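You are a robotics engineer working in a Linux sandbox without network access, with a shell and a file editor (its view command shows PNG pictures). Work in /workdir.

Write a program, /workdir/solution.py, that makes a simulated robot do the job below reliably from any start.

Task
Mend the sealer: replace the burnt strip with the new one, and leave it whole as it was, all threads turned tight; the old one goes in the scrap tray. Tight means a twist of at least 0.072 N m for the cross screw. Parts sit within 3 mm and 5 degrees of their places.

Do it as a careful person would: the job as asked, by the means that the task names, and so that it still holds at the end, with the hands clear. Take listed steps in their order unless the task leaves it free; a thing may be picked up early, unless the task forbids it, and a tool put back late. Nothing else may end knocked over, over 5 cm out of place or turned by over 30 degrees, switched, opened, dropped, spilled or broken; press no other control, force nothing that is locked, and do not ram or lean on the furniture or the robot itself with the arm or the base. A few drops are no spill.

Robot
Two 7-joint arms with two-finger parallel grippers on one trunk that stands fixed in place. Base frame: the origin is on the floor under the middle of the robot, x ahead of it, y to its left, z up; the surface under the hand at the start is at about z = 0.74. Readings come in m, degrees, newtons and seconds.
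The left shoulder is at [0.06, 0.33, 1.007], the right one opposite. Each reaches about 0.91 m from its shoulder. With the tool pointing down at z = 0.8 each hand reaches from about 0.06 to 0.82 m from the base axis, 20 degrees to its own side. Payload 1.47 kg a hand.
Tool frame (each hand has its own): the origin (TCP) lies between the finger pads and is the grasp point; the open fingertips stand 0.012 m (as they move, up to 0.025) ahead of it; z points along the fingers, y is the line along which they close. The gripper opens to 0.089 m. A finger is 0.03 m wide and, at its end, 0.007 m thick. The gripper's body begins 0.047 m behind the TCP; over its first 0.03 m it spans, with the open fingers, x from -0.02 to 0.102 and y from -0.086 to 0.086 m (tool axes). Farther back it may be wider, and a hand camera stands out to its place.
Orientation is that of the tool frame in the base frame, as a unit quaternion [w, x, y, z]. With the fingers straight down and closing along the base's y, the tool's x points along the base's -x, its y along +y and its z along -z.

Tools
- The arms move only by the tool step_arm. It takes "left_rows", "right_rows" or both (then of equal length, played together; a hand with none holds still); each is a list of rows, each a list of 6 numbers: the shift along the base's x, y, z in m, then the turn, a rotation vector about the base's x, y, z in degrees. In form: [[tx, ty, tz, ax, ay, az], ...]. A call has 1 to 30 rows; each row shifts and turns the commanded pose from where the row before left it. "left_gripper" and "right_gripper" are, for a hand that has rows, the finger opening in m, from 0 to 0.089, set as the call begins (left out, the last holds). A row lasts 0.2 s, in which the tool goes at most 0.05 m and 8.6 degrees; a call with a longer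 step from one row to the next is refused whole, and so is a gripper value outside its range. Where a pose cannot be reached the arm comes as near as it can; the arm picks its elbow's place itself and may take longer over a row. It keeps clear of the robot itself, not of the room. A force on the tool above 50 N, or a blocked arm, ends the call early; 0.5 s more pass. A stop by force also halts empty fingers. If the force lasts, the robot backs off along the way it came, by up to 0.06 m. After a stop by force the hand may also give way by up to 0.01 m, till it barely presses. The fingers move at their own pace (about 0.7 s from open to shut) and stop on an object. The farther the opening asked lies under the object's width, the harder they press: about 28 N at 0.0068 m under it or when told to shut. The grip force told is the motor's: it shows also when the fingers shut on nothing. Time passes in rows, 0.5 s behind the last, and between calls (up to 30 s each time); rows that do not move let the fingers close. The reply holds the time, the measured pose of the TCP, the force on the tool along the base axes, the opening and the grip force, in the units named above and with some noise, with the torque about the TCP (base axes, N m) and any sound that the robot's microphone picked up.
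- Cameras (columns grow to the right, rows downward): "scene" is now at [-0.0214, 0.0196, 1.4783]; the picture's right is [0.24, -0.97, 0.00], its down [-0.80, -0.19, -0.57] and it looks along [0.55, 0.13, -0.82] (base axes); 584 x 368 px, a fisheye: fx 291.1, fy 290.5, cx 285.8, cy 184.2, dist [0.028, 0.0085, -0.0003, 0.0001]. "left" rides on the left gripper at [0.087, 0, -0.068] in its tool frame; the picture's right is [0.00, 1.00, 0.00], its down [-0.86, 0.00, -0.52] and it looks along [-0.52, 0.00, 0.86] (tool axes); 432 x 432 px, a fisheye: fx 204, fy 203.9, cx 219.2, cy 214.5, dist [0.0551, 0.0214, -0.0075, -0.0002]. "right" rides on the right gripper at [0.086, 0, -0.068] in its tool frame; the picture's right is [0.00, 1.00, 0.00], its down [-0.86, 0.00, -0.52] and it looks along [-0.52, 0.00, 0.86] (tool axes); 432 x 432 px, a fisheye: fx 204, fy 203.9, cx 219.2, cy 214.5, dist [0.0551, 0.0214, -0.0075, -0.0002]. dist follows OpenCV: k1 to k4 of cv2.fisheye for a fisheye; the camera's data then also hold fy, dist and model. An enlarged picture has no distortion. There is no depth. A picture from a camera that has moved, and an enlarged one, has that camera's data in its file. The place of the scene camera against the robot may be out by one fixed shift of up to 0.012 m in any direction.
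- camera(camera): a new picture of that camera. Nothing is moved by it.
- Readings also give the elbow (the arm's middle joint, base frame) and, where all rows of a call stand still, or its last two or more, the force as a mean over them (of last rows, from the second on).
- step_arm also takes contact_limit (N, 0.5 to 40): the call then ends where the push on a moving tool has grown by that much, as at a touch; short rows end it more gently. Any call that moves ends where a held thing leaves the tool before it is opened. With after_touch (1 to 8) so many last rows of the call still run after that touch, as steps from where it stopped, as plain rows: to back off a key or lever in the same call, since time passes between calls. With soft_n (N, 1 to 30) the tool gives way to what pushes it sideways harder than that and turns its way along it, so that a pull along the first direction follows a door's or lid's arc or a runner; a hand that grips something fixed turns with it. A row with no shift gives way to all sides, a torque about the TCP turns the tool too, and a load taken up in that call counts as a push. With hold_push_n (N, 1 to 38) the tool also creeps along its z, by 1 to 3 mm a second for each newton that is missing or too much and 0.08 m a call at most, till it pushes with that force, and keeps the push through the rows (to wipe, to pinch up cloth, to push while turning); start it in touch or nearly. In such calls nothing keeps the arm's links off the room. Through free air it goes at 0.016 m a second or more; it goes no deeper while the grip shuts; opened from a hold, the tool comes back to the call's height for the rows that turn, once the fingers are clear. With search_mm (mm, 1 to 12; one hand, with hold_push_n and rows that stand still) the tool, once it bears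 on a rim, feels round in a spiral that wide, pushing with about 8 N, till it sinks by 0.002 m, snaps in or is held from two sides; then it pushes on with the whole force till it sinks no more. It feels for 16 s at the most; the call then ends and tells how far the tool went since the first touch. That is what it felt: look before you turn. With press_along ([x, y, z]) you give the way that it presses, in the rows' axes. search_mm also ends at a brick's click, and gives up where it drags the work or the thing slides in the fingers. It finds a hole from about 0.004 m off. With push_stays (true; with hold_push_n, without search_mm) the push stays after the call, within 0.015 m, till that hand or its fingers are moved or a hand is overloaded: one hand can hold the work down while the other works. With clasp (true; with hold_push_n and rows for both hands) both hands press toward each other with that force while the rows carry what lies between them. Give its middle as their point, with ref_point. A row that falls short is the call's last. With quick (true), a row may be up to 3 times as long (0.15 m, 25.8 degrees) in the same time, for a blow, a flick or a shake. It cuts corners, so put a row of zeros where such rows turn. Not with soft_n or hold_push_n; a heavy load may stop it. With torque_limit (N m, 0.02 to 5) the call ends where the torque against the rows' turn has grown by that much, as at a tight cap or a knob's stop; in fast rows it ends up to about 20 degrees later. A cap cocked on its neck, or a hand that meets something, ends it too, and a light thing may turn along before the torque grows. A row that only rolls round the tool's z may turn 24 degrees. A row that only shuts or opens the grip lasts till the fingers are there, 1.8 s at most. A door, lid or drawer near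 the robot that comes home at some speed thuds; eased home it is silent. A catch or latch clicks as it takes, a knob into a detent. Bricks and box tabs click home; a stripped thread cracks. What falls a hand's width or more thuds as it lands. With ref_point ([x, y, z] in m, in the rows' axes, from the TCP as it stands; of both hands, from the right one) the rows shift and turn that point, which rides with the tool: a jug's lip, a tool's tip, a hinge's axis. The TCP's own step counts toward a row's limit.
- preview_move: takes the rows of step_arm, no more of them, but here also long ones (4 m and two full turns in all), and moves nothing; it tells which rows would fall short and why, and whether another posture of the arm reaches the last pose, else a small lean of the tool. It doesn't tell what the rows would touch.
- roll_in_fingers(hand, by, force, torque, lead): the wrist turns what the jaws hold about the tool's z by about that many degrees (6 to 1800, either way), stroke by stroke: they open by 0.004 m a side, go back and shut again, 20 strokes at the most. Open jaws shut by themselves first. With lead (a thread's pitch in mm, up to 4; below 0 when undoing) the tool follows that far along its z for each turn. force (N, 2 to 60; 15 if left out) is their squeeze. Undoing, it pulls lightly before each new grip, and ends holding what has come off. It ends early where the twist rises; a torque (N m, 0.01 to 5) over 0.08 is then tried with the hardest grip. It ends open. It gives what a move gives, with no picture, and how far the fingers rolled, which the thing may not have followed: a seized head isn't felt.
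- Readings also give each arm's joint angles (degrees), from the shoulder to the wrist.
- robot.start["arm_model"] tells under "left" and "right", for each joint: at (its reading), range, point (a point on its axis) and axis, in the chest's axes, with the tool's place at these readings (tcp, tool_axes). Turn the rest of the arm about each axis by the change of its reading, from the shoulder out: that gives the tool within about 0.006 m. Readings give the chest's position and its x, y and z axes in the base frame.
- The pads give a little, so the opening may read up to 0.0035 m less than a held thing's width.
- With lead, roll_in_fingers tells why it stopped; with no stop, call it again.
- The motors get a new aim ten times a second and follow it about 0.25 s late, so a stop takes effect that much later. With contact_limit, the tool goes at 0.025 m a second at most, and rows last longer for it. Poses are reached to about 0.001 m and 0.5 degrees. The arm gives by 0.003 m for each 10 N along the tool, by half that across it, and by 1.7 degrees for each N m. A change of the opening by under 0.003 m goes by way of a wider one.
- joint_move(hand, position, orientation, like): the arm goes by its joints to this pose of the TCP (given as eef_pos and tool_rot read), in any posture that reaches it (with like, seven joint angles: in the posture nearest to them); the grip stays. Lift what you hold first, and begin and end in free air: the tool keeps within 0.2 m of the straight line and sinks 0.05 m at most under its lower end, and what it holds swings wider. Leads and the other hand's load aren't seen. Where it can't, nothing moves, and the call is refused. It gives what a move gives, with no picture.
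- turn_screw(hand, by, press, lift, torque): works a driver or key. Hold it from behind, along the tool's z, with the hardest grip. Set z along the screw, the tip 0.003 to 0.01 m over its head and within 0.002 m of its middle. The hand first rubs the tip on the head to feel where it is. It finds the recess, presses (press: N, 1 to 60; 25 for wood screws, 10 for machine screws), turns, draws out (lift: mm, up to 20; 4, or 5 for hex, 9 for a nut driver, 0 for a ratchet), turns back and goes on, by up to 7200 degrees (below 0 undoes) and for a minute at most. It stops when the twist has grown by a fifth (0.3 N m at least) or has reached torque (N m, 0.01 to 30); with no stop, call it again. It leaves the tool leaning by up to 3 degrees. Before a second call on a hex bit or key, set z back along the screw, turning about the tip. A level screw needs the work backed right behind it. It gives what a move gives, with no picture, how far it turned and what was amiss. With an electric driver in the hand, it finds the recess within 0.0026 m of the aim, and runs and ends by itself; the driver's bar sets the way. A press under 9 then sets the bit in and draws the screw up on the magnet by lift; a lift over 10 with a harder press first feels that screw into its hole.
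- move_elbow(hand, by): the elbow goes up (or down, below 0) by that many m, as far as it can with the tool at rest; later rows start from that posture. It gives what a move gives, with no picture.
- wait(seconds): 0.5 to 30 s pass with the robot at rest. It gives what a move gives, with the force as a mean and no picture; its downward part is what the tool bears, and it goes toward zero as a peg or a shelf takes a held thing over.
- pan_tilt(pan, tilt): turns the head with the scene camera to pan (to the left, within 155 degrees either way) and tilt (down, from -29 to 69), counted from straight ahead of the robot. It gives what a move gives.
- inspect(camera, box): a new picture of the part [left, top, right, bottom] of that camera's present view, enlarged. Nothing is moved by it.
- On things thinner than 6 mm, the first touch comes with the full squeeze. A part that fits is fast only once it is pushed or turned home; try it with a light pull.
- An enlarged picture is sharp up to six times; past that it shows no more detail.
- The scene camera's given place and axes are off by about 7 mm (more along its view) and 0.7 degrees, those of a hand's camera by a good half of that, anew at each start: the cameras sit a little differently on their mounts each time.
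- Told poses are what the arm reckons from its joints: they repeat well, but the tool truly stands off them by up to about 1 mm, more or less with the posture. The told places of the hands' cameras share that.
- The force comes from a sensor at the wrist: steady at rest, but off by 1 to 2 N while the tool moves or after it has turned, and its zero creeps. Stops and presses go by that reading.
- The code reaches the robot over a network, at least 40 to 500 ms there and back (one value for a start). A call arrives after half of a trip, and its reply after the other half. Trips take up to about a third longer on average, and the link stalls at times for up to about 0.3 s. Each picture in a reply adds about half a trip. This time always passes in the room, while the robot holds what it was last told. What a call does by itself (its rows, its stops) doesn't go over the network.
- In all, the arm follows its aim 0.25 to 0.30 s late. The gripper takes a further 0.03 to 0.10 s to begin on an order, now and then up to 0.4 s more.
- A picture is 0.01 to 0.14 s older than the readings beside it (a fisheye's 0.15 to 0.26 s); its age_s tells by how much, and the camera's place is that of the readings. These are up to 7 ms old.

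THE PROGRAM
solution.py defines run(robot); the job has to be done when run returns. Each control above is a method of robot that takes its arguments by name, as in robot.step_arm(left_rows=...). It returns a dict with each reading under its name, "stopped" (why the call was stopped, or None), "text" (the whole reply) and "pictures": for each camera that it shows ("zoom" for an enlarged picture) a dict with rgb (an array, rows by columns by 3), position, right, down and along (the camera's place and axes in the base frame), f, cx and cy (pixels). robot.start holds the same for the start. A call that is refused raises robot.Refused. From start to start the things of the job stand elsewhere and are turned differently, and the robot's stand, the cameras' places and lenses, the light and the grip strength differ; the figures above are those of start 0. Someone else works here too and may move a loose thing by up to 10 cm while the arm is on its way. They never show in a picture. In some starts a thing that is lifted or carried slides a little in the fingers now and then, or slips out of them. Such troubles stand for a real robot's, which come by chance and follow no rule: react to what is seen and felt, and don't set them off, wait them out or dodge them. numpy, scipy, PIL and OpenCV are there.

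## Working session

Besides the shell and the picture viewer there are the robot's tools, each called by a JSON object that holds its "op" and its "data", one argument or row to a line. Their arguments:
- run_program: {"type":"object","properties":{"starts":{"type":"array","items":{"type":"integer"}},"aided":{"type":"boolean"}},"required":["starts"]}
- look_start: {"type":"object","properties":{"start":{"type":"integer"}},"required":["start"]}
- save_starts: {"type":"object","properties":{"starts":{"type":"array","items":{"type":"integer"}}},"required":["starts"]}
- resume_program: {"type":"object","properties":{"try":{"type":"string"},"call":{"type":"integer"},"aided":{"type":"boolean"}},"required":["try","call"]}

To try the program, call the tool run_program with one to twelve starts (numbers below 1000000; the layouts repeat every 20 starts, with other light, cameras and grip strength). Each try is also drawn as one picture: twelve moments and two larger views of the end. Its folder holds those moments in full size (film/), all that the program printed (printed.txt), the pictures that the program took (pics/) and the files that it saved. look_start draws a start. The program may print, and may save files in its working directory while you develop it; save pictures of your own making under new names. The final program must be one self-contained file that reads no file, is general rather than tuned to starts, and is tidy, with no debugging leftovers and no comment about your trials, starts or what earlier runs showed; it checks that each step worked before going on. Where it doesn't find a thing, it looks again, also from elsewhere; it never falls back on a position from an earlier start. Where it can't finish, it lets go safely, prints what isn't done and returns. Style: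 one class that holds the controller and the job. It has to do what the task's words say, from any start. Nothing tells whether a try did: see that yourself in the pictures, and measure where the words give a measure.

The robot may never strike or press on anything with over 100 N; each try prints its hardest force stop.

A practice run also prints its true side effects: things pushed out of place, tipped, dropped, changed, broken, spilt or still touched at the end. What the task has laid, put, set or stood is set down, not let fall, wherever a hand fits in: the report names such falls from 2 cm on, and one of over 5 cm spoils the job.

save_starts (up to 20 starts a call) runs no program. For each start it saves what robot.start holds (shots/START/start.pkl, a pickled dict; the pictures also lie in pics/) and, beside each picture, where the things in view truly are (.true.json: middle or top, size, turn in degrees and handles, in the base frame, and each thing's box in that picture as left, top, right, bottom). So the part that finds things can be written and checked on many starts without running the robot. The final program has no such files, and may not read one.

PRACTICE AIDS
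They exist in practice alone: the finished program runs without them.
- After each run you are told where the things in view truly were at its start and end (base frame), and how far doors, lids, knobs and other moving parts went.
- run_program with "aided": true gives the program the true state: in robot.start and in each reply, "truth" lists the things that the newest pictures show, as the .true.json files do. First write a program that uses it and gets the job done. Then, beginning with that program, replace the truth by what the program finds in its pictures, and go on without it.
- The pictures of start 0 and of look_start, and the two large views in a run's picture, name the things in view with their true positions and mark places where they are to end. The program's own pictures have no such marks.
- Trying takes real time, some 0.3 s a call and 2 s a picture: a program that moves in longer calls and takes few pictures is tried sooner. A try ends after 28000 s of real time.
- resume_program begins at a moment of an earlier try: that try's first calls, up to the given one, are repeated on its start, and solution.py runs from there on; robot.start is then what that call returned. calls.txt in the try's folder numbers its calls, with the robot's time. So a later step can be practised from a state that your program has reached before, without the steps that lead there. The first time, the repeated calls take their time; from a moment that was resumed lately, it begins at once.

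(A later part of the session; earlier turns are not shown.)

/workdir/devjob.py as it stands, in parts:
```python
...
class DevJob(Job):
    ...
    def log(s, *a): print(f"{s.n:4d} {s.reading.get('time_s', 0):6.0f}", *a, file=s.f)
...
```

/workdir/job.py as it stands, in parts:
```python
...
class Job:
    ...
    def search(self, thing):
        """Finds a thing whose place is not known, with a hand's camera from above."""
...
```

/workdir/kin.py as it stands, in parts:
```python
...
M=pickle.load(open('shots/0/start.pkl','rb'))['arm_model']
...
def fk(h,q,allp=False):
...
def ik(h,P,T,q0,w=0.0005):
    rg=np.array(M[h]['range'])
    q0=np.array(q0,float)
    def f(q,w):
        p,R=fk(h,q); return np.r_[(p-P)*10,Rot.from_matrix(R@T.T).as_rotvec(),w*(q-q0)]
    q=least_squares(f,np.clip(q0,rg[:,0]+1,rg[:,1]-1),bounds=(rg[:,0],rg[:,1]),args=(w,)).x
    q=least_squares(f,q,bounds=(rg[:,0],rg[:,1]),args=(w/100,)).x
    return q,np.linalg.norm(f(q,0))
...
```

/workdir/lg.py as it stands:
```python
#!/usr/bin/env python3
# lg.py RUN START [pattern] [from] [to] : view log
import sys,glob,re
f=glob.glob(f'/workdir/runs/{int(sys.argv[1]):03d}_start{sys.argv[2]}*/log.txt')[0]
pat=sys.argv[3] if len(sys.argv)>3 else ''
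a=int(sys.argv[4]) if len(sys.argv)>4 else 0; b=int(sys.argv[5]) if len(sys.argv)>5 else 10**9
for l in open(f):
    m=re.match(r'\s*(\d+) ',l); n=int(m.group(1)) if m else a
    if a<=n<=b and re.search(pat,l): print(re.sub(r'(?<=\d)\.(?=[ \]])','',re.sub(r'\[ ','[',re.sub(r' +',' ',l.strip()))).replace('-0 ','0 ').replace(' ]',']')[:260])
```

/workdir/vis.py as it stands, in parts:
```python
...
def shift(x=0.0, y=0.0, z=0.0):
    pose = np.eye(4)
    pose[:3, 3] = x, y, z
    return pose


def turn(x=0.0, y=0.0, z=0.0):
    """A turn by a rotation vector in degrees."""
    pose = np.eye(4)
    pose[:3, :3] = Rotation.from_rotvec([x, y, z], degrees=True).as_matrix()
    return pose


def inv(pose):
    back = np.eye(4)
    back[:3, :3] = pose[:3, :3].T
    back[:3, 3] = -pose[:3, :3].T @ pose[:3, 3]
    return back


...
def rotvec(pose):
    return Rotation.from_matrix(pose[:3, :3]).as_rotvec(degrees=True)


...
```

{"op": "run_program", "data": {
  "starts": [100,115,101,107,113,102,103,55],
  "aided": true
}}

```text
start 100: the program ran to its end; ended at 364 s after 232 calls; force stops 0; side effects: sealer driver is still touched; picture: runs/032_start100/film.png
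truly, at the start (base frame, m): new strip middle [0.272, 0.3, 0.764], turned -90.0 degrees; strip cover middle [0.402, 0.03, 0.82], turned -90.0 degrees; sealer arm middle [0.402, 0.027, 0.851], turned -90.0 degrees; hinge pin middle [0.395, 0.182, 0.846], turned -90.0 degrees; sealer scrap top [0.48, -0.305, 0.756], turned -90.0 degrees; leaflet middle [0.635, 0.2, 0.885], turned -90.0 degrees; sealer body middle [0.401, 0.03, 0.805], turned -90.0 degrees; sealer board middle [0.467, 0.0, 0.754], turned -90.0 degrees; cross screwdriver middle [0.262, -0.27, 0.767], turned 90.0 degrees
truly, at the end (base frame, m): new strip middle [0.272, 0.3, 0.764], turned -90.0 degrees; strip cover middle [0.402, 0.03, 0.82], turned -90.0 degrees; sealer arm middle [0.298, 0.018, 0.773], turned -90.0 degrees; hinge pin middle [0.397, 0.304, 0.761], turned -90.0 degrees; cross screw middle [0.402, -0.088, 0.813], turned -90.0 degrees; sealer scrap top [0.48, -0.305, 0.756], turned -90.0 degrees; cross screwdriver middle [0.492, -0.085, 1.022], turned -30.0 degrees; sealer body middle [0.401, 0.03, 0.805], turned -90.0 degrees; sealer board middle [0.467, 0.0, 0.754], turned -90.0 degrees; scrap tray middle [0.48, -0.305, 0.762], turned -90.0 degrees; leaflet middle [0.635, 0.2, 0.885], turned -90.0 degrees
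Trying to once: the left arm fell short of its aim.
Trying to once: the left arm fell short of its aim.
Trying to once: the left arm fell short of its aim.
Gave up: the left arm fell short of its aim. Not done: once; tighten; put the driver back; set the arm in its fork; push the hinge pin in; clear the hands.

start 115: the program ran to its end; ended at 325 s after 231 calls; force stops 0; side effects: sealer driver is still touched; picture: runs/032_start115/film.png
truly, at the start (base frame, m): new strip middle [0.372, 0.25, 0.764], turned -90.0 degrees; strip cover middle [0.502, -0.02, 0.82], turned -90.0 degrees; sealer arm middle [0.502, -0.023, 0.851], turned -90.0 degrees; hinge pin middle [0.495, 0.132, 0.846], turned -90.0 degrees; sealer scrap top [0.58, -0.355, 0.756], turned -90.0 degrees; sealer body middle [0.5, -0.02, 0.805], turned -90.0 degrees; cross screwdriver middle [0.362, -0.32, 0.767], turned 90.0 degrees; leaflet middle [0.735, 0.15, 0.885], turned -90.0 degrees; scrap tray middle [0.58, -0.355, 0.762], turned -90.0 degrees; sealer board middle [0.567, -0.05, 0.754], turned -90.0 degrees
truly, at the end (base frame, m): new strip middle [0.372, 0.25, 0.764], turned -90.0 degrees; strip cover middle [0.502, -0.02, 0.82], turned -90.0 degrees; sealer arm middle [0.397, -0.021, 0.773], turned -90.0 degrees; hinge pin middle [0.496, 0.253, 0.761], turned -90.0 degrees; cross screw middle [0.502, -0.138, 0.813], turned -90.0 degrees; sealer scrap top [0.58, -0.355, 0.756], turned -90.0 degrees; cross screwdriver middle [0.597, -0.111, 0.988], turned -52.0 degrees; sealer body middle [0.5, -0.02, 0.805], turned -90.0 degrees; sealer board middle [0.567, -0.05, 0.754], turned -90.0 degrees; leaflet middle [0.735, 0.15, 0.885], turned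 -90.0 degrees; scrap tray middle [0.58, -0.355, 0.762], turned -90.0 degrees
Trying to once: the left arm fell short of its aim.
Trying to once: the left arm fell short of its aim.
Trying to once: the left arm fell short of its aim.
Gave up: the left arm fell short of its aim. Not done: once; tighten; put the driver back; set the arm in its fork; push the hinge pin in; clear the hands.

start 101: the program ran to its end; ended at 772 s after 514 calls; force stops 0; side effects: none; picture: runs/032_start101/film.png
truly, at the start (base frame, m): new strip middle [0.272, 0.35, 0.764], turned -90.0 degrees; strip cover middle [0.402, 0.08, 0.82], turned -90.0 degrees; sealer arm middle [0.402, 0.077, 0.851], turned -90.0 degrees; hinge pin middle [0.395, 0.232, 0.846], turned -90.0 degrees; sealer scrap top [0.48, -0.255, 0.756], turned -90.0 degrees; leaflet middle [0.635, 0.25, 0.885], turned -90.0 degrees; sealer body middle [0.4, 0.08, 0.805], turned -90.0 degrees; sealer board middle [0.467, 0.05, 0.754], turned -90.0 degrees; cross screwdriver middle [0.262, -0.22, 0.767], turned 90.0 degrees; scrap tray middle [0.48, -0.255, 0.762], turned -90.0 degrees
truly, at the end (base frame, m): new strip middle [0.272, 0.35, 0.764], turned -90.0 degrees; strip cover middle [0.402, 0.08, 0.82], turned -90.0 degrees; sealer arm middle [0.403, 0.076, 0.851], turned -89.0 degrees; hinge pin middle [0.395, 0.353, 0.761], turned -90.0 degrees; sealer scrap top [0.48, -0.255, 0.756], turned -90.0 degrees; sealer body middle [0.401, 0.08, 0.805], turned -90.0 degrees; sealer board middle [0.467, 0.05, 0.754], turned -90.0 degrees; leaflet middle [0.635, 0.25, 0.885], turned -90.0 degrees; cross screwdriver middle [0.267, -0.219, 0.767], turned 87.0 degrees; scrap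 tray middle [0.48, -0.255, 0.762], turned -90.0 degrees
Trying to set the arm in its fork: the arm does not sit right.
Trying to set the arm in its fork: the arm does not sit right.
Trying to set the arm in its fork: the arm does not sit right.
Gave up: the arm does not sit right. Not done: set the arm in its fork; push the hinge pin in; clear the hands.

start 107: the program ran to its end; ended at 807 s after 516 calls; force stops 0; side effects: none; picture: runs/032_start107/film.png
truly, at the start (base frame, m): new strip middle [0.272, 0.4, 0.764], turned -90.0 degrees; strip cover middle [0.402, 0.13, 0.82], turned -90.0 degrees; sealer arm middle [0.402, 0.127, 0.851], turned -90.0 degrees; hinge pin middle [0.395, 0.282, 0.846], turned -90.0 degrees; sealer scrap top [0.48, -0.205, 0.756], turned -90.0 degrees; sealer body middle [0.401, 0.13, 0.805], turned -90.0 degrees; sealer board middle [0.467, 0.1, 0.754], turned -90.0 degrees; scrap tray middle [0.48, -0.205, 0.762], turned -90.0 degrees; leaflet middle [0.635, 0.3, 0.885], turned -90.0 degrees; cross screwdriver middle [0.262, -0.17, 0.767], turned 90.0 degrees
truly, at the end (base frame, m): new strip middle [0.272, 0.4, 0.764], turned -90.0 degrees; strip cover middle [0.402, 0.13, 0.82], turned -90.0 degrees; sealer arm middle [0.402, 0.127, 0.851], turned -90.0 degrees; hinge pin middle [0.396, 0.401, 0.761], turned -90.0 degrees; sealer scrap top [0.48, -0.205, 0.756], turned -90.0 degrees; sealer body middle [0.401, 0.13, 0.805], turned -90.0 degrees; sealer board middle [0.467, 0.1, 0.754], turned -90.0 degrees; leaflet middle [0.635, 0.3, 0.885], turned -90.0 degrees; cross screwdriver middle [0.261, -0.17, 0.768], turned 93.0 degrees; scrap tray middle [0.48, -0.205, 0.762], turned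 -90.0 degrees
Trying to set the arm in its fork: the arm does not sit right.
Trying to set the arm in its fork: the arm does not sit right.
Trying to set the arm in its fork: the arm does not sit right.
Gave up: the arm does not sit right. Not done: set the arm in its fork; push the hinge pin in; clear the hands.

start 113: the program ran to its end; ended at 322 s after 231 calls; force stops 0; side effects: sealer driver is still touched; picture: runs/032_start113/film.png
truly, at the start (base frame, m): new strip middle [0.322, 0.35, 0.764], turned -90.0 degrees; strip cover middle [0.452, 0.08, 0.82], turned -90.0 degrees; sealer arm middle [0.452, 0.077, 0.851], turned -90.0 degrees; hinge pin middle [0.445, 0.232, 0.846], turned -90.0 degrees; sealer scrap top [0.53, -0.255, 0.756], turned -90.0 degrees; sealer body middle [0.451, 0.08, 0.805], turned -90.0 degrees; cross screwdriver middle [0.312, -0.22, 0.767], turned 90.0 degrees; leaflet middle [0.685, 0.25, 0.885], turned -90.0 degrees; scrap tray middle [0.53, -0.255, 0.762], turned -90.0 degrees; sealer board middle [0.517, 0.05, 0.754], turned -90.0 degrees
truly, at the end (base frame, m): new strip middle [0.322, 0.35, 0.764], turned -90.0 degrees; strip cover middle [0.452, 0.08, 0.82], turned -90.0 degrees; sealer arm middle [0.348, 0.065, 0.773], turned -90.0 degrees; hinge pin middle [0.445, 0.352, 0.761], turned -89.0 degrees; cross screw middle [0.452, -0.038, 0.813], turned -90.0 degrees; sealer scrap top [0.53, -0.255, 0.756], turned -90.0 degrees; cross screwdriver middle [0.54, -0.041, 1.023], turned -27.0 degrees; sealer body middle [0.451, 0.08, 0.805], turned -90.0 degrees; sealer board middle [0.517, 0.05, 0.754], turned -90.0 degrees; scrap tray middle [0.53, -0.255, 0.762], turned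 -90.0 degrees; leaflet middle [0.685, 0.25, 0.885], turned -90.0 degrees
Trying to once: the left arm fell short of its aim.
Trying to once: the left arm fell short of its aim.
Trying to once: the left arm fell short of its aim.
Gave up: the left arm fell short of its aim. Not done: once; tighten; put the driver back; set the arm in its fork; push the hinge pin in; clear the hands.

start 102: the program ran to its end; ended at 324 s after 232 calls; force stops 0; side effects: sealer driver is still touched; picture: runs/032_start102/film.png
truly, at the start (base frame, m): new strip middle [0.322, 0.3, 0.764], turned -90.0 degrees; strip cover middle [0.452, 0.03, 0.82], turned -90.0 degrees; sealer arm middle [0.452, 0.027, 0.851], turned -90.0 degrees; hinge pin middle [0.445, 0.182, 0.846], turned -90.0 degrees; sealer scrap top [0.53, -0.305, 0.756], turned -90.0 degrees; sealer body middle [0.451, 0.03, 0.805], turned -90.0 degrees; leaflet middle [0.685, 0.2, 0.885], turned -90.0 degrees; cross screwdriver middle [0.312, -0.27, 0.767], turned 90.0 degrees; sealer board middle [0.517, 0.0, 0.754], turned -90.0 degrees; scrap tray middle [0.53, -0.305, 0.762], turned -90.0 degrees
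truly, at the end (base frame, m): new strip middle [0.322, 0.3, 0.764], turned -90.0 degrees; strip cover middle [0.452, 0.03, 0.82], turned -90.0 degrees; sealer arm middle [0.346, 0.028, 0.773], turned -90.0 degrees; hinge pin middle [0.446, 0.299, 0.761], turned -90.0 degrees; cross screw middle [0.452, -0.088, 0.813], turned -90.0 degrees; sealer scrap top [0.53, -0.305, 0.756], turned -90.0 degrees; cross screwdriver middle [0.544, -0.078, 1.016], turned -33.0 degrees; sealer body middle [0.451, 0.03, 0.805], turned -90.0 degrees; sealer board middle [0.517, 0.0, 0.754], turned -90.0 degrees; leaflet middle [0.685, 0.2, 0.885], turned -90.0 degrees; scrap tray middle [0.53, -0.305, 0.762], turned -90.0 degrees
Trying to once: the left arm fell short of its aim.
Trying to once: the left arm fell short of its aim.
Trying to once: the left arm fell short of its aim.
Gave up: the left arm fell short of its aim. Not done: once; tighten; put the driver back; set the arm in its fork; push the hinge pin in; clear the hands.

start 103: the program ran to its end; ended at 381 s after 260 calls; force stops 0; side effects: sealer driver is still touched; picture: runs/032_start103/film.png
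truly, at the start (base frame, m): new strip middle [0.272, 0.25, 0.764], turned -90.0 degrees; strip cover middle [0.402, -0.02, 0.82], turned -90.0 degrees; sealer arm middle [0.402, -0.023, 0.851], turned -90.0 degrees; hinge pin middle [0.395, 0.132, 0.846], turned -90.0 degrees; sealer scrap top [0.48, -0.355, 0.756], turned -90.0 degrees; leaflet middle [0.635, 0.15, 0.885], turned -90.0 degrees; sealer body middle [0.4, -0.02, 0.805], turned -90.0 degrees; sealer board middle [0.467, -0.05, 0.754], turned -90.0 degrees; cross screwdriver middle [0.262, -0.32, 0.767], turned 90.0 degrees
truly, at the end (base frame, m): new strip middle [0.272, 0.25, 0.764], turned -90.0 degrees; strip cover middle [0.402, -0.02, 0.82], turned -90.0 degrees; sealer arm middle [0.297, -0.033, 0.773], turned -90.0 degrees; hinge pin middle [0.397, 0.257, 0.761], turned -90.0 degrees; cross screw middle [0.402, -0.138, 0.813], turned -90.0 degrees; sealer scrap top [0.48, -0.355, 0.756], turned -90.0 degrees; cross screwdriver middle [0.495, -0.128, 1.008], turned -41.0 degrees; sealer body middle [0.4, -0.02, 0.805], turned -90.0 degrees; sealer board middle [0.467, -0.05, 0.754], turned -90.0 degrees; scrap tray middle [0.48, -0.355, 0.762], turned -90.0 degrees; leaflet middle [0.635, 0.15, 0.885], turned -90.0 degrees
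Trying to once: the left arm fell short of its aim.
Trying to once: the left arm fell short of its aim.
Trying to once: the left arm fell short of its aim.
Gave up: the left arm fell short of its aim. Not done: once; tighten; put the driver back; set the arm in its fork; push the hinge pin in; clear the hands.

start 55: the program ran to its end; ended at 335 s after 230 calls; force stops 0; side effects: sealer driver is still touched; picture: runs/032_start55/film.png
truly, at the start (base frame, m): new strip middle [0.372, 0.25, 0.764], turned -90.0 degrees; strip cover middle [0.502, -0.02, 0.82], turned -90.0 degrees; sealer arm middle [0.502, -0.023, 0.851], turned -90.0 degrees; hinge pin middle [0.495, 0.132, 0.846], turned -90.0 degrees; sealer scrap top [0.58, -0.355, 0.756], turned -90.0 degrees; cross screwdriver middle [0.362, -0.32, 0.767], turned 90.0 degrees; sealer body middle [0.5, -0.02, 0.805], turned -90.0 degrees; sealer board middle [0.567, -0.05, 0.754], turned -90.0 degrees; scrap tray middle [0.58, -0.355, 0.762], turned -90.0 degrees
truly, at the end (base frame, m): new strip middle [0.372, 0.25, 0.764], turned -90.0 degrees; strip cover middle [0.502, -0.02, 0.82], turned -90.0 degrees; sealer arm middle [0.397, -0.033, 0.773], turned -90.0 degrees; hinge pin middle [0.496, 0.25, 0.761], turned -90.0 degrees; cross screw middle [0.502, -0.138, 0.813], turned -90.0 degrees; sealer scrap top [0.58, -0.355, 0.756], turned -90.0 degrees; cross screwdriver middle [0.596, -0.113, 0.989], turned -55.0 degrees; sealer body middle [0.5, -0.02, 0.805], turned -90.0 degrees; sealer board middle [0.567, -0.05, 0.754], turned -90.0 degrees; leaflet middle [0.735, 0.15, 0.885], turned -90.0 degrees; scrap tray middle [0.58, -0.355, 0.762], turned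 -90.0 degrees
Trying to once: the left arm fell short of its aim.
Trying to once: the left arm fell short of its aim.
Trying to once: the left arm fell short of its aim.
Gave up: the left arm fell short of its aim. Not done: once; tighten; put the driver back; set the arm in its fork; push the hinge pin in; clear the hands.
```

```bash
cd /workdir; ./lg.py 032 100 '' 200 232 | cut -c1-230; ./lg.py 032 101 'DRIVER|HEIGHT|turn_|DEEP|TROUBLE|STEP|CAL|joint' | cut -c1-200;  ./lg.py 032 107 'DRIVER|HEIGHT|turn_|DEEP|TROUBLE|STEP|CAL|joint' | cut -c1-200
```

```text
200 303 wait r 0 [263.2 -279.4 810.4] [-2.9 -2.8 -90] F [0.0, 0.2, -0.1] w 42.0 [30, -41, -20, 178, -24, 45, -57]
203 303 fit46 driver 0.87 moved [-0.03 -0.17 -0.01 0 0 0.02] at [-139.41 -350.55 -46.8 -3.8 0.01 -0.17]
204 305 step_ r 1 [263.2 -279.4 810.4] [-2.9 -2.8 -90] F [-0.1, -0.1, -0.2] w 42.0
205 310 step_ r 21 [263.1 -281.8 780.5] [-2.9 -2.8 -90.1] F [-0.1, 0.3, 0.1] w 42.0 [29, -31, -21, 180, -26, 34, -57]
206 311 wait r 0 [263.1 -281.7 780.6] [-2.9 -2.8 -90] F [0.1, 0.1, 0.2] w 42.0 [29, -31, -21, 180, -26, 34, -56]
209 311 fit47 driver 0.91 moved [-0.28 0.03 0 0 0 -0.02] at [-139.69 -350.52 -46.8 -3.8 0.01 -0.18]
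210 314 step_ r 1 [262.8 -280.6 780.8] [-2.9 -2.8 -90] F [0.2, 0.0, 0.0] w 42.0
211 315 step_ r 1 [263.1 -280.6 781] [-2.9 -2.8 -90] F [0.2, -0.3, 0.5] w 27.2
212 317 step_ r 5 [263.1 -281.2 799] [-2.8 -2.8 -90] F [0.4, 0.0, -0.5] w 27.2
213 318 step_ r 3 [262.5 -281.2 828.9] [-3.1 -2.8 -90] F [-0.3, 0.2, -0.8] w 27.2
214 324 step_ r 26 [418.8 -249.7 950.6] [0.1 0 90.2] F [0.1, -0.1, -0.8] w 27.2 [1, -19, 11, 139, 4, 60, 99]
215 326 wait r 0 [418.9 -249.6 950.3] [0.1 0 90.2] F [0.0, 0.2, -0.8] w 27.2 [1, -19, 11, 139, 4, 60, 99]
218 326 fit48 driver H 0.99 moved [-0.18 0.19 0.18 0.27 0.03 0.15] at [15.93 -241.65 120.44 -0.13 0.14 -179.61]
219 329 step_ r 7 [488.6 -58.1 925] [35.5 -35.1 84.6] F [0.0, 0.4, -0.7] w 27.2
220 331 step_ l 1 [329.7 499.9 1050.2] [0.1 0 90.4] F [-0.8, -0.9, -0.4] w 65.6
221 335 step_ l 16 [489.7 67.7 1027.9] [-44.8 0.5 0.4] F [2.1, 1.6, -1.2] w 65.6 [113, -63, -76, 124, -31, 49, -132]
222 341 step_ l 26 [490 -2 957.9] [-44.8 0.4 0.4] F [0.5, -0.3, 0.4] w 65.6 [126, -60, -89, 125, -36, 34, -129]
223 344 step_ l 10 [489.7 -16.1 943.8] [-44.8 0.4 0.4] F [0.1, 0.1, 0.2] w 65.6
224 345 step_ l 1 [489.8 -15.9 943.8] [-44.8 0.4 0.4] F [0.0, 0.9, -0.1] w 28.8
225 346 step_ r 1 [488.6 -58.2 924.8] [35.5 -35.1 84.6] F [-0.1, 0.5, -0.1] w 58.4
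226 349 step_ r 7 [488 -128.6 995.2] [35.4 -35.2 84.4] F [-0.2, 0.5, 0.1] w 58.4
227 351 step_ r 7 [418.1 -249.8 951] [0.1 -0.3 90] F [0.0, 0.2, -0.1] w 58.4
228 357 step_ r 26 [330.5 -498.9 1049.2] [0 -0.1 -89.8] F [0.0, 0.2, 0.0] w 58.4 [25, -46, -40, 131, -27, 88, -94]
229 360 step_ l 15 [484.4 -78.7 1076] [-5 0 82] F [-3.0, -1.7, 0.3] w 28.8 [175, -45, -95, 72, -47, 94, -29] left hand out of reach, approached as far as the arm can: row 14 (row 14: joint 1 at its end (1 is at the shoulder); shor
229 360 TROUBLE the left arm fell short of its aim
230 361 step_ r 1 [330.1 -500.2 1050.5] [-0.1 -0.1 -90] F [0.4, -0.1, 0.0] w 58.4
231 362 step_ l 2 [484.4 -78.8 1076.5] [-5.1 -0.1 82.5] F [-3.0, -2.1, 0.2] w 28.8 left hand out of reach, approached as far as the arm can: row 1 (row 1: joint 1 at its end (1 is at the shoulder); short by 0.008 m and 4.0 degrees
231 362 TROUBLE the left arm fell short of its aim
232 363 step_ l 2 [485.4 -78.5 1077.3] [-5 -0.1 83] F [-3.1, -2.0, 0.6] w 28.8 left hand out of reach, approached as far as the arm can: row 1 (row 1: joint 1 at its end (1 is at the shoulder); short by 0.007 m and 4.0 degrees)
232 363 TROUBLE the left arm fell short of its aim
232 363 END real 551
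0 0 DEEP True
0 0 STEP 0 find the sealer real 0
35 47 CAL left 0.76 [-0.82 -1.2 5.73 -0.16 -0.11 -0.34] [402.22 79.36 814 0 0 0.09]
46 53 STEP 1 pull the hinge pin real 92
76 99 STEP 2 lift off the arm real 140
117 143 STEP 3 find the tools real 199
142 176 CAL right 0.87 [2.98 -1.73 2.78 0.07 0.3 0.16] [402.22 79.36 814 0 0 0.09]
190 249 STEP 4 once real 412
235 323 DRIVER True tip [0.3 0.5 158.3] lean [0.1 0.3] w 28.9
242 328 HEIGHT right screw 0.4 threaded None
245 375 turn_ l 0 [403.3 -37 977.8] [0.7 0 163.3] F [0.4, -0.3, -0.1] w 28.9 [156, -27, -97, 107, -28, 72, 50] turned: -98.0
255 392 DRIVER True tip [-0.7 0.1 158.1] lean [-0.5 0.1] w 28.9
262 395 HEIGHT right screw 0.7 threaded None
265 404 STEP 5 tighten real 653
274 420 DRIVER True tip [-1 0.1 158.2] lean [-0.6 0.2] w 28.9
280 423 HEIGHT right screw 0.8 threaded None
283 452 turn_ l 0 [400.8 -38.2 975.7] [-1 -0.2 156] F [0.0, -0.4, 0.5] w 28.9 [155, -27, -96, 108, -29, 71, 44] turned: 197.0 | stopped: the twist has grown
293 469 DRIVER True tip [-1.6 -0.2 157.9] lean [-0.9 0] w 28.9
299 472 HEIGHT right screw 0.4 threaded None
302 488 turn_ l 0 [401.9 -38.3 975.8] [0 0.4 52.2] F [-0.1, 0.2, 0.1] w 28.9 [156, -48, -85, 105, -47, 84, -48] turned: 4.0 | stopped: the twist has grown
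312 504 DRIVER True tip [-2.2 0 158.1] lean [-1 0.1] w 28.9
318 507 HEIGHT right screw 0.3 threaded None
318 507 STEP 6 put the driver back real 778
328 528 DRIVER True tip [-2.2 0 157.8] lean [-1.2 0.1] w 28.9
341 565 joint l 0 [329.7 500.5 1050.8] [0.1 -0.1 90.1] F [0.3, 0.3, 0.2] w 58.0 [56, -69, -47, 127, -46, 107, -72]
361 585 STEP 7 set the arm in its fork real 858
416 643 TROUBLE the arm does not sit right
468 708 TROUBLE the arm does not sit right
514 772 TROUBLE the arm does not sit right
0 0 DEEP True
0 0 STEP 0 find the sealer real 0
3 10 joint r 0 [330.5 -499.3 1049.8] [0.1 0 -89.8] F [0.4, 0.1, 0.1] w 88.7 [56, -69, -47, 127, -46, 107, -72]
37 52 CAL left 0.70 [-1.73 -0.98 -9.36 -0.35 -0.78 0.02] [400.98 129.28 814 0 0 -0.37]
48 59 STEP 1 pull the hinge pin real 106
78 110 STEP 2 lift off the arm real 164
120 161 STEP 3 find the tools real 231
145 200 CAL right 0.73 [-2.39 -0.65 11.06 0.59 0.52 -0.2] [400.98 129.28 814 0 0 -0.37]
193 280 STEP 4 once real 448
238 360 DRIVER True tip [3.1 -3.9 157.8] lean [1 -1.5] w 29.2
245 364 HEIGHT right screw 0.6 threaded None
248 413 turn_ l 0 [400.8 12.8 978.1] [0.2 1.7 169.7] F [0.9, -0.4, -0.5] w 28.8 [118, -6, -73, 117, -5, 64, 36] turned: -99.0
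251 420 joint l 0 [478.3 13.5 1090.2] [0 0 89.7] F [-0.4, 0.0, -0.6] w 28.8 [40, 10, -3, 85, 0, 85, -54]
258 433 DRIVER True tip [3.1 -2.6 158] lean [1.1 -1] w 28.8
265 437 HEIGHT right screw 0.6 threaded None
268 446 STEP 5 tighten real 726
277 462 DRIVER True tip [3.1 -2.2 157.8] lean [1.2 -0.8] w 28.8
283 466 HEIGHT right screw 0.7 threaded None
286 497 turn_ l 0 [402.2 11.1 975.6] [1 0.1 66.3] F [0.0, 0.0, 0.7] w 28.8 [50, 0, -7, 115, 0, 66, -70] turned: 67.0 | stopped: the twist has grown
295 508 DRIVER True tip [2.7 -1.9 157.8] lean [1.1 -0.7] w 28.8
302 512 HEIGHT right screw 0.2 threaded None
305 537 turn_ l 0 [402 11.8 975.9] [0.1 -0.6 -121.6] F [0.1, 0.0, 0.0] w 28.8 [42, -1, 1, 117, 0, 64, 101] turned: 4.0 | stopped: the twist has grown
314 552 DRIVER True tip [3.1 -1.6 157.5] lean [1.2 -0.6] w 28.8
321 556 HEIGHT right screw -0.1 threaded None
321 556 STEP 6 put the driver back real 867
330 573 DRIVER True tip [3 -1.4 157.8] lean [1.2 -0.5] w 28.8
341 600 joint l 0 [329.8 500 1050.5] [-0.1 -0.1 90] F [-0.1, -0.2, -0.3] w 58.0 [56, -69, -47, 127, -46, 107, -72]
361 622 STEP 7 set the arm in its fork real 937
422 691 TROUBLE the arm does not sit right
469 748 TROUBLE the arm does not sit right
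516 806 TROUBLE the arm does not sit right
```

```bash
cd /workdir && cat > /tmp/k.py <<'EOF'
exec(open('/workdir/t0.py').read())
import kin
from scipy.optimize import least_squares
def J(h,q):
    p,R=kin.fk(h,q); cols=[]
    for i in range(7):
        d=np.zeros(7); d[i]=.01; p2,R2=kin.fk(h,q+d); cols.append(np.r_[(p2-p)*10,Rotation.from_matrix(R2@R.T).as_rotvec()]/.01)
    return np.array(cols).T
def manifold(h,q):
    q=np.array(q,float); P,T=kin.fk(h,q); rg=np.array(kin.M[h]['range']); out=[]
    for sgn in (1,-1):
        qq=q.copy(); last=None; L=[]
        for k in range(60):
            n=np.linalg.svd(J(h,qq))[2][-1]
            n*=np.sign(n@last) if last is not None else sgn*np.sign(n[0]); last=n
            qq,e=kin.ik(h,P,T,qq+n*6)
            if e>1e-3 or (np.abs(qq[:,None]-rg)<1.5).any(): break
            if k%5==4: L.append(qq)
        out=(L[::-1]+[q]) if sgn==1 else out+L
    for x in out: print('  *' if x is q else '   ',x.round(),kin.fk(h,x,True)[2][3].round(2))
print(np.round(kin.M['left']['axis'][0],2), [p.round(2) for p in kin.fk('left',[62,-60,-28,120,-30,110,-58],True)[2]])
for q in ([173,-45,-95,72,-47,94,-29],[40,10,-3,85,0,85,-54],[126,-60,-89,125,-36,34,-129],[-39,-32,56,126,26,78,0]):
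    print(kin.fk('left',np.array(q,float))[0].round(3)); manifold('left',q)
EOF
PYTHONPATH=$PYTHONPATH:/workdir python3 /tmp/k.py
```

```text
[ 0.  0. -1.] [array([0.06, 0.33, 1.01]), array([0.06, 0.33, 1.01]), array([-0.06,  0.55,  1.15]), array([-0.03,  0.55,  1.19]), array([0.22, 0.41, 1.4 ]), array([0.22, 0.41, 1.4 ]), array([0.3 , 0.37, 1.31])]
[ 0.501 -0.064  1.081]
  * [173. -45. -95.  72. -47.  94. -29.] [0.28 0.3  1.21]
[0.48  0.012 1.087]
    [  50.   96. -170.   83.  141.  162.  -79.] [0.26 0.11 1.03]
    [  60.   93. -159.   80.  120.  155.  -90.] [0.22 0.08 1.04]
    [  71.   87. -145.   79.  100.  144.  -95.] [0.18 0.07 1.07]
    [  81.   77. -129.   78.   83.  130.  -96.] [0.14 0.06 1.1 ]
    [  90.   65. -115.   79.   67.  117.  -92.] [0.11 0.07 1.15]
    [  96.   50. -101.   81.   51.  104.  -86.] [0.09 0.11 1.2 ]
    [ 98.  35. -87.  83.  34.  94. -77.] [0.09 0.15 1.25]
    [ 92.  21. -69.  84.  19.  88. -67.] [0.1  0.2  1.27]
    [ 78.  14. -48.  85.  10.  86. -61.] [0.12 0.24 1.28]
    [ 59.  11. -25.  85.   4.  85. -57.] [0.13 0.25 1.29]
  * [ 40.  10.  -3.  85.   0.  85. -54.] [0.14 0.27 1.29]
    [ 21.  11.  19.  85.  -4.  85. -51.] [0.15 0.28 1.29]
    [  2.  13.  42.  85.  -9.  86. -48.] [0.16 0.29 1.28]
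    [-15.  19.  64.  84. -17.  87. -42.] [0.18 0.31 1.28]
    [-23.  31.  83.  83. -31.  92. -33.] [0.22 0.34 1.26]
    [-22.  46.  98.  82. -47. 102. -24.] [0.27 0.36 1.21]
    [-17.  61. 111.  80. -63. 114. -17.] [0.31 0.35 1.17]
    [ -9.  74. 126.  79. -79. 127. -13.] [0.34 0.33 1.12]
    [  1.  85. 141.  78. -96. 141. -12.] [0.35 0.29 1.07]
    [  12.   92.  155.   80. -115.  153.  -16.] [0.34 0.25 1.05]
    [  22.   96.  167.   82. -137.  161.  -26.] [0.33 0.21 1.03]
[0.496 0.001 0.961]
    [ 136. -110.  -67.  120.  -84.   76. -106.] [0.3  0.49 0.92]
    [ 131.  -93.  -77.  121.  -71.   59. -109.] [0.29 0.52 1.  ]
    [ 127.  -75.  -84.  123.  -55.   44. -117.] [0.27 0.52 1.09]
  * [ 126.  -60.  -89.  125.  -36.   34. -129.] [0.25 0.5  1.15]
    [ 126.  -47.  -91.  127.  -14.   29. -144.] [0.23 0.48 1.2 ]
    [ 126.  -36.  -93.  127.    8.   28. -160.] [0.21 0.44 1.24]
[0.393 0.148 0.999]
    [ 169. -113.  -27.  117.  -81.  156.   94.] [0.35 0.36 0.93]
    [ 153. -104.  -41.  118.  -73.  140.   89.] [0.34 0.43 0.98]
    [140. -90. -52. 120. -65. 123.  82.] [0.31 0.49 1.04]
    [128. -73. -59. 121. -56. 107.  74.] [0.26 0.52 1.12]
    [117. -55. -62. 124. -45.  92.  64.] [0.2  0.51 1.19]
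    [104. -39. -60. 125. -32.  81.  52.] [0.14 0.48 1.25]
    [ 86. -26. -50. 127. -19.  75.  41.] [0.09 0.43 1.29]
    [ 66. -19. -33. 127. -10.  73.  33.] [0.06 0.39 1.3 ]
    [ 44. -16. -14. 127.  -4.  72.  27.] [0.05 0.36 1.3 ]
    [ 23. -16.   5. 127.   2.  72.  22.] [0.03 0.34 1.3 ]
    [  1. -17.  24. 127.   8.  72.  17.] [0.02 0.31 1.3 ]
    [-20. -22.  42. 127.  15.  74.  10.] [0.   0.27 1.29]
  * [-39. -32.  56. 126.  26.  78.   0.] [-0.01  0.21  1.27]
    [-54. -47.  62. 124.  39.  87. -12.] [-0.02  0.14  1.22]
    [-66. -65.  61. 122.  51. 100. -23.] [-0.    0.08  1.15]
    [-77. -82.  56. 120.  61. 116. -32.] [0.04 0.04 1.08]
    [-90. -97.  47. 119.  70. 133. -39.] [0.1  0.03 1.01]
    [-105. -109.   34.  117.   78.  150.  -45.] [0.16 0.06 0.95]
```

```bash
cd /workdir && ./lg.py 032 101 '' 385 416 | cut -c1-180; ./lg.py 032 107 'RELEASED|truth sealer arm|fit.* (arm|body)' 380 520 | cut -c1-150 | head -24
```

```text
385 615 wait r 0 [330 -500.3 1049.8] [0 -0.4 -89.8] F [0.1, 0.0, -0.4] w 35.6 [13, -40, -32, 132, -20, 84, -101]
389 615 fit71 arm H 0.99 moved [0.06 1.38 0.31 0.26 0.14 -0.06] at [-0.34 -1.35 62.98 0.39 0.18 0]
389 615 fit72 body 0.85 moved [0 2.04 0 0 0 -0.05] at [401.67 81.91 814 0 0 -0.08]
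390 617 step_ l 1 [402 59.6 925.1] [-0.1 0.3 90] F [0.1, -0.4, -2.9] w 26.0
391 620 step_ l 9 [401.5 59.2 890.2] [-0.6 0.3 90] F [-0.3, 0.2, -3.1] w 26.0
392 621 wait r 0 [330 -500.4 1049.8] [0 -0.4 -89.8] F [-0.3, 0.1, -0.2] w 35.6 [13, -40, -32, 132, -20, 84, -101]
396 621 fit73 arm H 1.00 moved [-0.09 -0.03 -0.06 -0.05 -0.16 0.06] at [-0.55 -2.59 27.91 -0.04 -0.39 0.08]
396 621 fit74 body 0.75 moved [1.08 0.84 0 0 0 0.38] at [402.75 82.75 814 0 0 0.3]
397 623 step_ l 1 [402.8 60.2 890.2] [-0.6 0.1 90.5] F [-0.4, 0.0, -3.1] w 26.0
398 624 wait r 0 [330 -500.3 1049.8] [0 -0.4 -89.8] F [0.0, 0.3, -0.4] w 35.6 [13, -40, -32, 132, -20, 84, -101]
402 624 fit75 arm H 0.97 moved [0.02 -0.06 -0.04 -0.02 0.09 -0.05] at [-0.38 -2.66 28.19 -0.05 -0.29 0.16]
402 624 fit76 body 0.70 moved [-0.82 -0.79 0 0 0 -0.21] at [401.93 81.95 814 0 0 0.09]
403 627 step_ l 1 [401.4 59.7 890.6] [-0.6 0.1 90] F [-0.2, 0.1, -2.8] w 26.0
404 631 step_ l 26 [401.9 61.4 870.3] [-0.1 -0.1 90.2] F [0.0, 0.3, -2.0] w 26.0 [104, 3, -66, 133, 3, 46, -54] stopped in row 20 (left hand): TOUCH;
405 637 step_ l 1 [402.4 58.4 863.5] [-3.1 2.9 90.3] F [-1.4, 0.7, 1.1] w 26.0 the left tool went since the first touch: [0.0001, -0.0015, -0.0066] | stopped in row 1 (left hand): 
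406 638 wait r 0 [330 -500.3 1049.8] [0 -0.4 -89.8] F [-0.1, 0.1, 0.0] w 35.6 [13, -40, -32, 132, -20, 84, -101]
408 638 fit77 arm H 0.96 moved [-0.12 -0.87 0.65 1.68 -0.26 -0.23] at [-0.12 -7.2 1.1 -1.52 -0.3 -0.04]
409 639 step_ l 1 [402.8 58 863.8] [-2.9 2.9 90.3] F [-0.1, 0.0, -0.1] w 35.6
410 642 step_ l 8 [402.8 59.8 893.2] [-2.9 2.9 90.3] F [0.0, -0.2, 0.1] w 35.6
411 642 step_ l 1 [402.2 61 917.8] [-3.1 2.8 90.3] F [0.1, 0.2, 0.1] w 35.6
412 643 wait r 0 [329.9 -500.4 1049.8] [0 -0.4 -89.8] F [0.2, 0.3, -0.1] w 35.6 [13, -40, -32, 132, -20, 84, -101]
416 643 fit78 arm 0.87 moved [0.28 -4.66 0 0 0 0.23] at [0.28 -4.66 0 0 0 0.23]
416 643 RELEASED arm [0.28 -4.66 0 0 0 0.23]
416 643 truth sealer arm [1 -7 37] yaw -90.0 tilt 0 z [16 59]
416 643 TROUBLE the arm does not sit right
389 656 fit71 arm H 1.00 moved [0.02 1.17 0.16 0.07 0 -0.48] at [-0.04 -1.71 63.64 0.05 0.32 -0.5]
389 656 fit72 body 0.57 moved [0.16 2.2 0 0 0 -0.03] at [403.92 132.05 814 0 0 -0.72]
396 663 fit73 arm H 0.99 moved [0.01 0.1 0.27 0.15 -0.02 -0.01] at [0.07 -2.54 28.46 0.3 -0.13 0.06]
396 663 fit74 body 0.74 moved [-1.22 -0.48 0 0 0 0.15] at [402.69 131.58 814 0 0 -0.57]
402 666 fit75 arm H 0.99 moved [0.02 -0.01 0.17 0.05 0 0] at [0.34 -2.88 27.93 0.35 -0.12 -0.12]
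402 666 fit76 body 0.74 moved [-0.26 1.59 0 0 0 -0.23] at [402.45 133.18 814 0 0 -0.8]
408 670 fit77 arm H 0.99 moved [0.03 0.02 0.09 0.04 -0.01 -0.01] at [-0.15 -3.58 28.16 -0.07 -0.13 0.1]
408 670 fit78 body 0.64 moved [-0.53 -0.52 0 0 0 -0.1] at [401.91 132.66 814 0 0 -0.9]
414 685 fit79 arm H 1.00 moved [-0.04 -1.01 0.21 3.06 -0.05 0] at [1.43 -6.19 0.6 -0.04 0 1.02]
422 691 fit80 arm 0.88 moved [1.96 -3.42 0 0 0 1.04] at [1.96 -3.42 0 0 0 1.04]
422 691 RELEASED arm [1.96 -3.42 0 0 0 1.04]
422 691 truth sealer arm [1 -6 37] yaw -89.0 tilt 0 z [16 59]
429 696 fit81 arm 0.91 moved [-0.12 -0.09 0 0 0 0.05] at [1.84 -3.52 0 0 0 1.09]
434 702 fit82 arm 0.75 moved [-0.1 -2.55 0 0 0 -0.06] at [1.78 -6.07 0 0 0 1.03]
439 710 fit83 arm 0.93 moved [0.18 1.89 0 0 0 -0.07] at [1.93 -4.17 0 0 0 0.95]
448 719 fit84 arm H 1.00 moved [0.02 0.99 0.11 -0.48 -0.02 -0.35] at [0.7 -2.06 63.08 -0.36 0 -0.42]
448 719 fit85 body 0.40 moved [2.61 -1.24 0 0 0 -0.14] at [404.49 131.37 814 0 0 -1.03]
455 726 fit86 arm H 0.99 moved [0.05 0.04 0.25 0.12 0.01 -0.06] at [0.1 -2.95 28.44 0.3 -0.01 0.01]
455 726 fit87 body 0.54 moved [-0.06 0.69 0 0 0 -0.14] at [401.86 133.35 814 0 0 -1.04]
461 742 fit88 arm H 1.00 moved [-0.14 0.7 0.15 1.93 -0.22 0.03] at [0.72 -5.72 -0.45 -0.67 -0.25 0.7]
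469 748 fit89 arm 0.89 moved [0.99 -5.2 0 0 0 0.61] at [0.99 -5.2 0 0 0 0.61]
469 748 RELEASED arm [0.99 -5.2 0 0 0 0.61]
469 748 truth sealer arm [0 -6 37] yaw -90.0 tilt 0 z [16 59]
476 754 fit90 arm 0.88 moved [0.35 0.06 0 0 0 -0.01] at [1.34 -5.14 0 0 0 0.61]
```

```bash
cd /workdir && cat > js.py <<'EOF'
#!/usr/bin/env python3
# js.py RUN : range of j1, j7 per step and hand
import sys,glob,re,collections
for run in sys.argv[1:]:
    R=collections.defaultdict(list)
    for f in glob.glob(f'/workdir/runs/{int(run):03d}_start*/log.txt'):
        step=''
        for l in open(f):
            m=re.search(r'STEP (\d+ .*) real',l)
            if m: step=m.group(1)
            m=re.search(r' (step_|turn_|joint) ([lr]) .* w \S+ \[([-\d, ]+)\]',l)
            if m: R[step,m.group(2)].append(eval(m.group(3)))
    for (s,h),q in R.items():
        print(run,s[:30].ljust(30),h,' '.join(f'j{i+1} {min(x[i] for x in q)}..{max(x[i] for x in q)}' for i in (0,1,2,3,6)))
EOF
chmod +x js.py; ./js.py 31 32; ./lg.py 032 100 'CAL|DEEP'; for s in 115 113 102 103 55; do ./lg.py 032 $s 'CAL|DEEP|driver H|TROUBLE.*slip'; done
```

```text
31 0 find the sealer              r j1 5..56 j2 -69..-37 j3 -47..-28 j4 127..131 j7 -105..-72
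31 0 find the sealer              l j1 24..127 j2 -69..-19 j3 -93..3 j4 116..144 j7 -72..46
31 1 pull the hinge pin           l j1 61..85 j2 -88..-31 j3 -77..-61 j4 153..159 j7 -146..-121
31 2 lift off the arm             l j1 66..166 j2 -60..9 j3 -102..-20 j4 95..146 j7 -50..-1
31 3 find the tools               l j1 39..70 j2 -83..-55 j3 -45..-44 j4 125..129 j7 -84..-61
31 3 find the tools               r j1 61..86 j2 -78..-1 j3 -45..-38 j4 122..136 j7 -65..47
31 5 take out the right screw     l j1 -18..176 j2 -101..47 j3 -114..39 j4 44..136 j7 -120..174
31 5 take out the right screw     r j1 43..138 j2 -85..-13 j3 -96..-24 j4 118..175 j7 -69..119
31 6 take out the left screw      l j1 -49..122 j2 -77..-16 j3 -67..58 j4 120..134 j7 -164..174
31 6 take out the left screw      r j1 33..66 j2 -78..36 j3 -69..-12 j4 78..176 j7 -67..113
31 7 lift off the cover           r j1 42..45 j2 22..25 j3 -25..-17 j4 111..116 j7 -77..-71
31 8 lay the burnt strip in the s r j1 28..41 j2 -3..6 j3 -35..-25 j4 134..138 j7 -90..100
31 11 set the left screw in       r j1 46..46 j2 27..27 j3 10..10 j4 92..92 j7 -32..-32
31 13 tighten the left screw      r j1 8..56 j2 -69..-21 j3 -54..-8 j4 127..177 j7 -104..107
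31 13 tighten the left screw      l j1 9..122 j2 -77..-15 j3 -67..11 j4 121..135 j7 -174..165
31 14 tighten the right screw     l j1 49..88 j2 -25..18 j3 -45..2 j4 88..134 j7 -143..70
31 14 tighten the right screw     r j1 50..74 j2 -67..50 j3 -48..-10 j4 58..128 j7 -77..36
32 0 find the sealer              l j1 11..49 j2 -30..3 j3 -28..7 j4 118..147 j7 16..32
32 1 pull the hinge pin           l j1 46..86 j2 -74..4 j3 -82..-35 j4 140..158 j7 -172..-134
32 2 lift off the arm             l j1 48..152 j2 -21..28 j3 -114..-9 j4 99..142 j7 -72..-36
32 3 find the tools               l j1 25..116 j2 -70..35 j3 -156..-40 j4 127..131 j7 -136..-72
32 3 find the tools               r j1 15..98 j2 -81..-1 j3 -52..23 j4 122..140 j7 -100..48
32 4 once                         r j1 -15..97 j2 -79..1 j3 -77..26 j4 119..180 j7 -103..118
32 4 once                         l j1 39..176 j2 -95..14 j3 -111..-2 j4 63..131 j7 -172..50
32 0 find the sealer              r j1 -9..56 j2 -69..-34 j3 -47..-17 j4 127..132 j7 -112..-72
32 5 tighten                      l j1 32..167 j2 -51..15 j3 -103..5 j4 82..117 j7 -70..101
32 6 put the driver back          r j1 -17..91 j2 -47..11 j3 -66..28 j4 127..174 j7 -58..115
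32 6 put the driver back          l j1 -11..138 j2 -69..34 j3 -158..0 j4 110..132 j7 -135..121
32 7 set the arm in its fork      l j1 92..105 j2 -28..5 j3 -71..-49 j4 132..157 j7 -56..-24
0 0 DEEP True
36 55 CAL left 0.84 [1 -0.25 -1.95 0.47 -0.29 0.03] [402.96 30.56 814 0 0 -0.04]
144 210 CAL right 0.75 [-1.22 -1.04 2.72 0.28 0.27 -0.29] [402.96 30.56 814 0 0 -0.04]
0 0 DEEP True
36 49 CAL left 0.86 [-0.86 2.21 -6.58 -0.33 0.04 -0.13] [502.08 -19.42 814 0 0 0.11]
143 182 CAL right 0.83 [1.42 3.43 -0.8 -0.09 0.35 -0.14] [502.08 -19.42 814 0 0 0.11]
217 289 fit48 driver H 0.99 moved [-0.36 -0.44 0.82 0.43 0.05 -0.01] at [15.77 -192.35 120.44 -0.21 1.48 179.84]
0 0 DEEP False
36 48 CAL left 0.77 [6.1 1.27 -4.83 0.02 0.19 0.23] [451.78 78.84 814 0 0 0.15]
144 185 CAL right 0.78 [1.17 3.21 2.79 0.02 -0.21 0.01] [451.78 78.84 814 0 0 0.15]
218 288 fit48 driver H 0.99 moved [-0.33 -0.97 0.45 -0.11 0.02 0.47] at [15.96 -299.78 121.52 0.2 -0.11 -179.45]
0 0 DEEP True
35 46 CAL left 0.84 [-0.77 -3.39 4.31 0.11 -0.04 -0.11] [452.32 29.48 814 0 0 0.09]
143 182 CAL right 0.77 [-3.53 2.58 4.21 -0.04 0.26 -0.27] [452.32 29.48 814 0 0 0.09]
218 284 fit48 driver H 0.97 moved [-0.21 -1.05 0.05 0 0.01 0.05] at [13.51 -239.71 120.5 -0.03 -0.78 -179.93]
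0 0 DEEP True
36 50 CAL left 0.84 [1.58 -2.04 1.11 -0.13 0.15 -0.56] [401.5 -21.01 814 0 0 0.01]
145 199 CAL right 0.66 [-0.9 -2.96 -10.85 0.21 0.36 -0.41] [401.5 -21.01 814 0 0 0.01]
245 344 fit54 driver H 0.98 moved [-0.45 -0.43 0.32 0.23 0.04 -0.01] at [17.03 -189.24 120.85 0.49 -0.23 -179.96]
0 0 DEEP True
35 51 CAL left 0.78 [2.84 0.79 6.62 -0.52 0.49 0.34] [501.71 -20.97 814 0 0 0.05]
142 194 CAL right 0.84 [-5.45 -1.27 4.35 0.09 0.13 -0.13] [501.71 -20.97 814 0 0 0.05]
216 300 fit48 driver H 0.97 moved [-0.16 -0.61 0.21 0.49 -0.01 0.07] at [16.14 -189.66 120.73 0.11 0.15 179.88]
```

```bash
cd /workdir && cat > sim_arm.py <<'EOF'
exec(open('/workdir/t0.py').read())
import kin
DOWN=turn(y=180)
def pose(h,q):
    p,R=kin.fk(h,q); T=np.eye(4); T[:3,:3]=R; T[:3,3]=p; return T
def J(h,q):
    p,R=kin.fk(h,q); cols=[]
    for i in range(7):
        d=np.zeros(7); d[i]=.01; p2,R2=kin.fk(h,q+d); cols.append(np.r_[(p2-p)*10,Rotation.from_matrix(R2@R.T).as_rotvec()]/.01)
    return np.array(cols).T
def go(h,q,G,spin=None,n=None):
    q=np.array(q,float); S=pose(h,q); way=G[:3,3]-S[:3,3]; spin=rotvec(G@inv(S)) if spin is None else np.array(spin,float)
    n=int(max(np.linalg.norm(way)/.02,np.linalg.norm(spin)/6))+1; Q=[]
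    for k in range(1,n+1):
        T=turn(*spin*k/n)@S; T[:3,3]=S[:3,3]+way*k/n
        for _ in range(2):
            C=pose(h,q); q=q+np.linalg.pinv(J(h,q))@np.r_[(T-C)[:3,3]*10,np.radians(rotvec(T@inv(C)))]
        Q.append(q)
    return q,np.array(Q)
def at(x,y,z,yaw): return shift(x/1000,y/1000,z/1000)@turn(z=yaw)@DOWN
if __name__=='__main__':
    print(go('right',[56,-69,-47,127,-46,107,-72],at(401.8,-94,901,-90))[0].round(),'real [126,-50,-78,130,-52,73,-16]')
    q=go('left',[126,-60,-89,125,-36,34,-129],at(484,-79,1076,82))[0]; print(q.round(),'real [175,-45,-95,72,-47,94,-29]')
    print(go('right',[30,-41,-20,178,-24,45,-57],at(418.8,-249.7,950.6,90),spin=(0,0,-180))[0].round(),'real [1, -19, 11, 139, 4, 60, 99]')
    print(go('right',[1, -19, 11, 139, 4, 60, 99],at(330,-500,1050,-90),spin=(0,0,180))[0].round(),'real [25, -46, -40, 131, -27, 88, -94]')
EOF
python3 sim_arm.py
```

```text
[113. -21. -74. 133. -25.  55. -36.] real [126,-50,-78,130,-52,73,-16]
[ 189.  -34. -123.   65.  -28.   94.  -39.] real [175,-45,-95,72,-47,94,-29]
[  5. -19.   5. 139.   7.  59.  97.] real [1, -19, 11, 139, 4, 60, 99]
[ 26. -46. -40. 131. -27.  88. -94.] real [25, -46, -40, 131, -27, 88, -94]
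```

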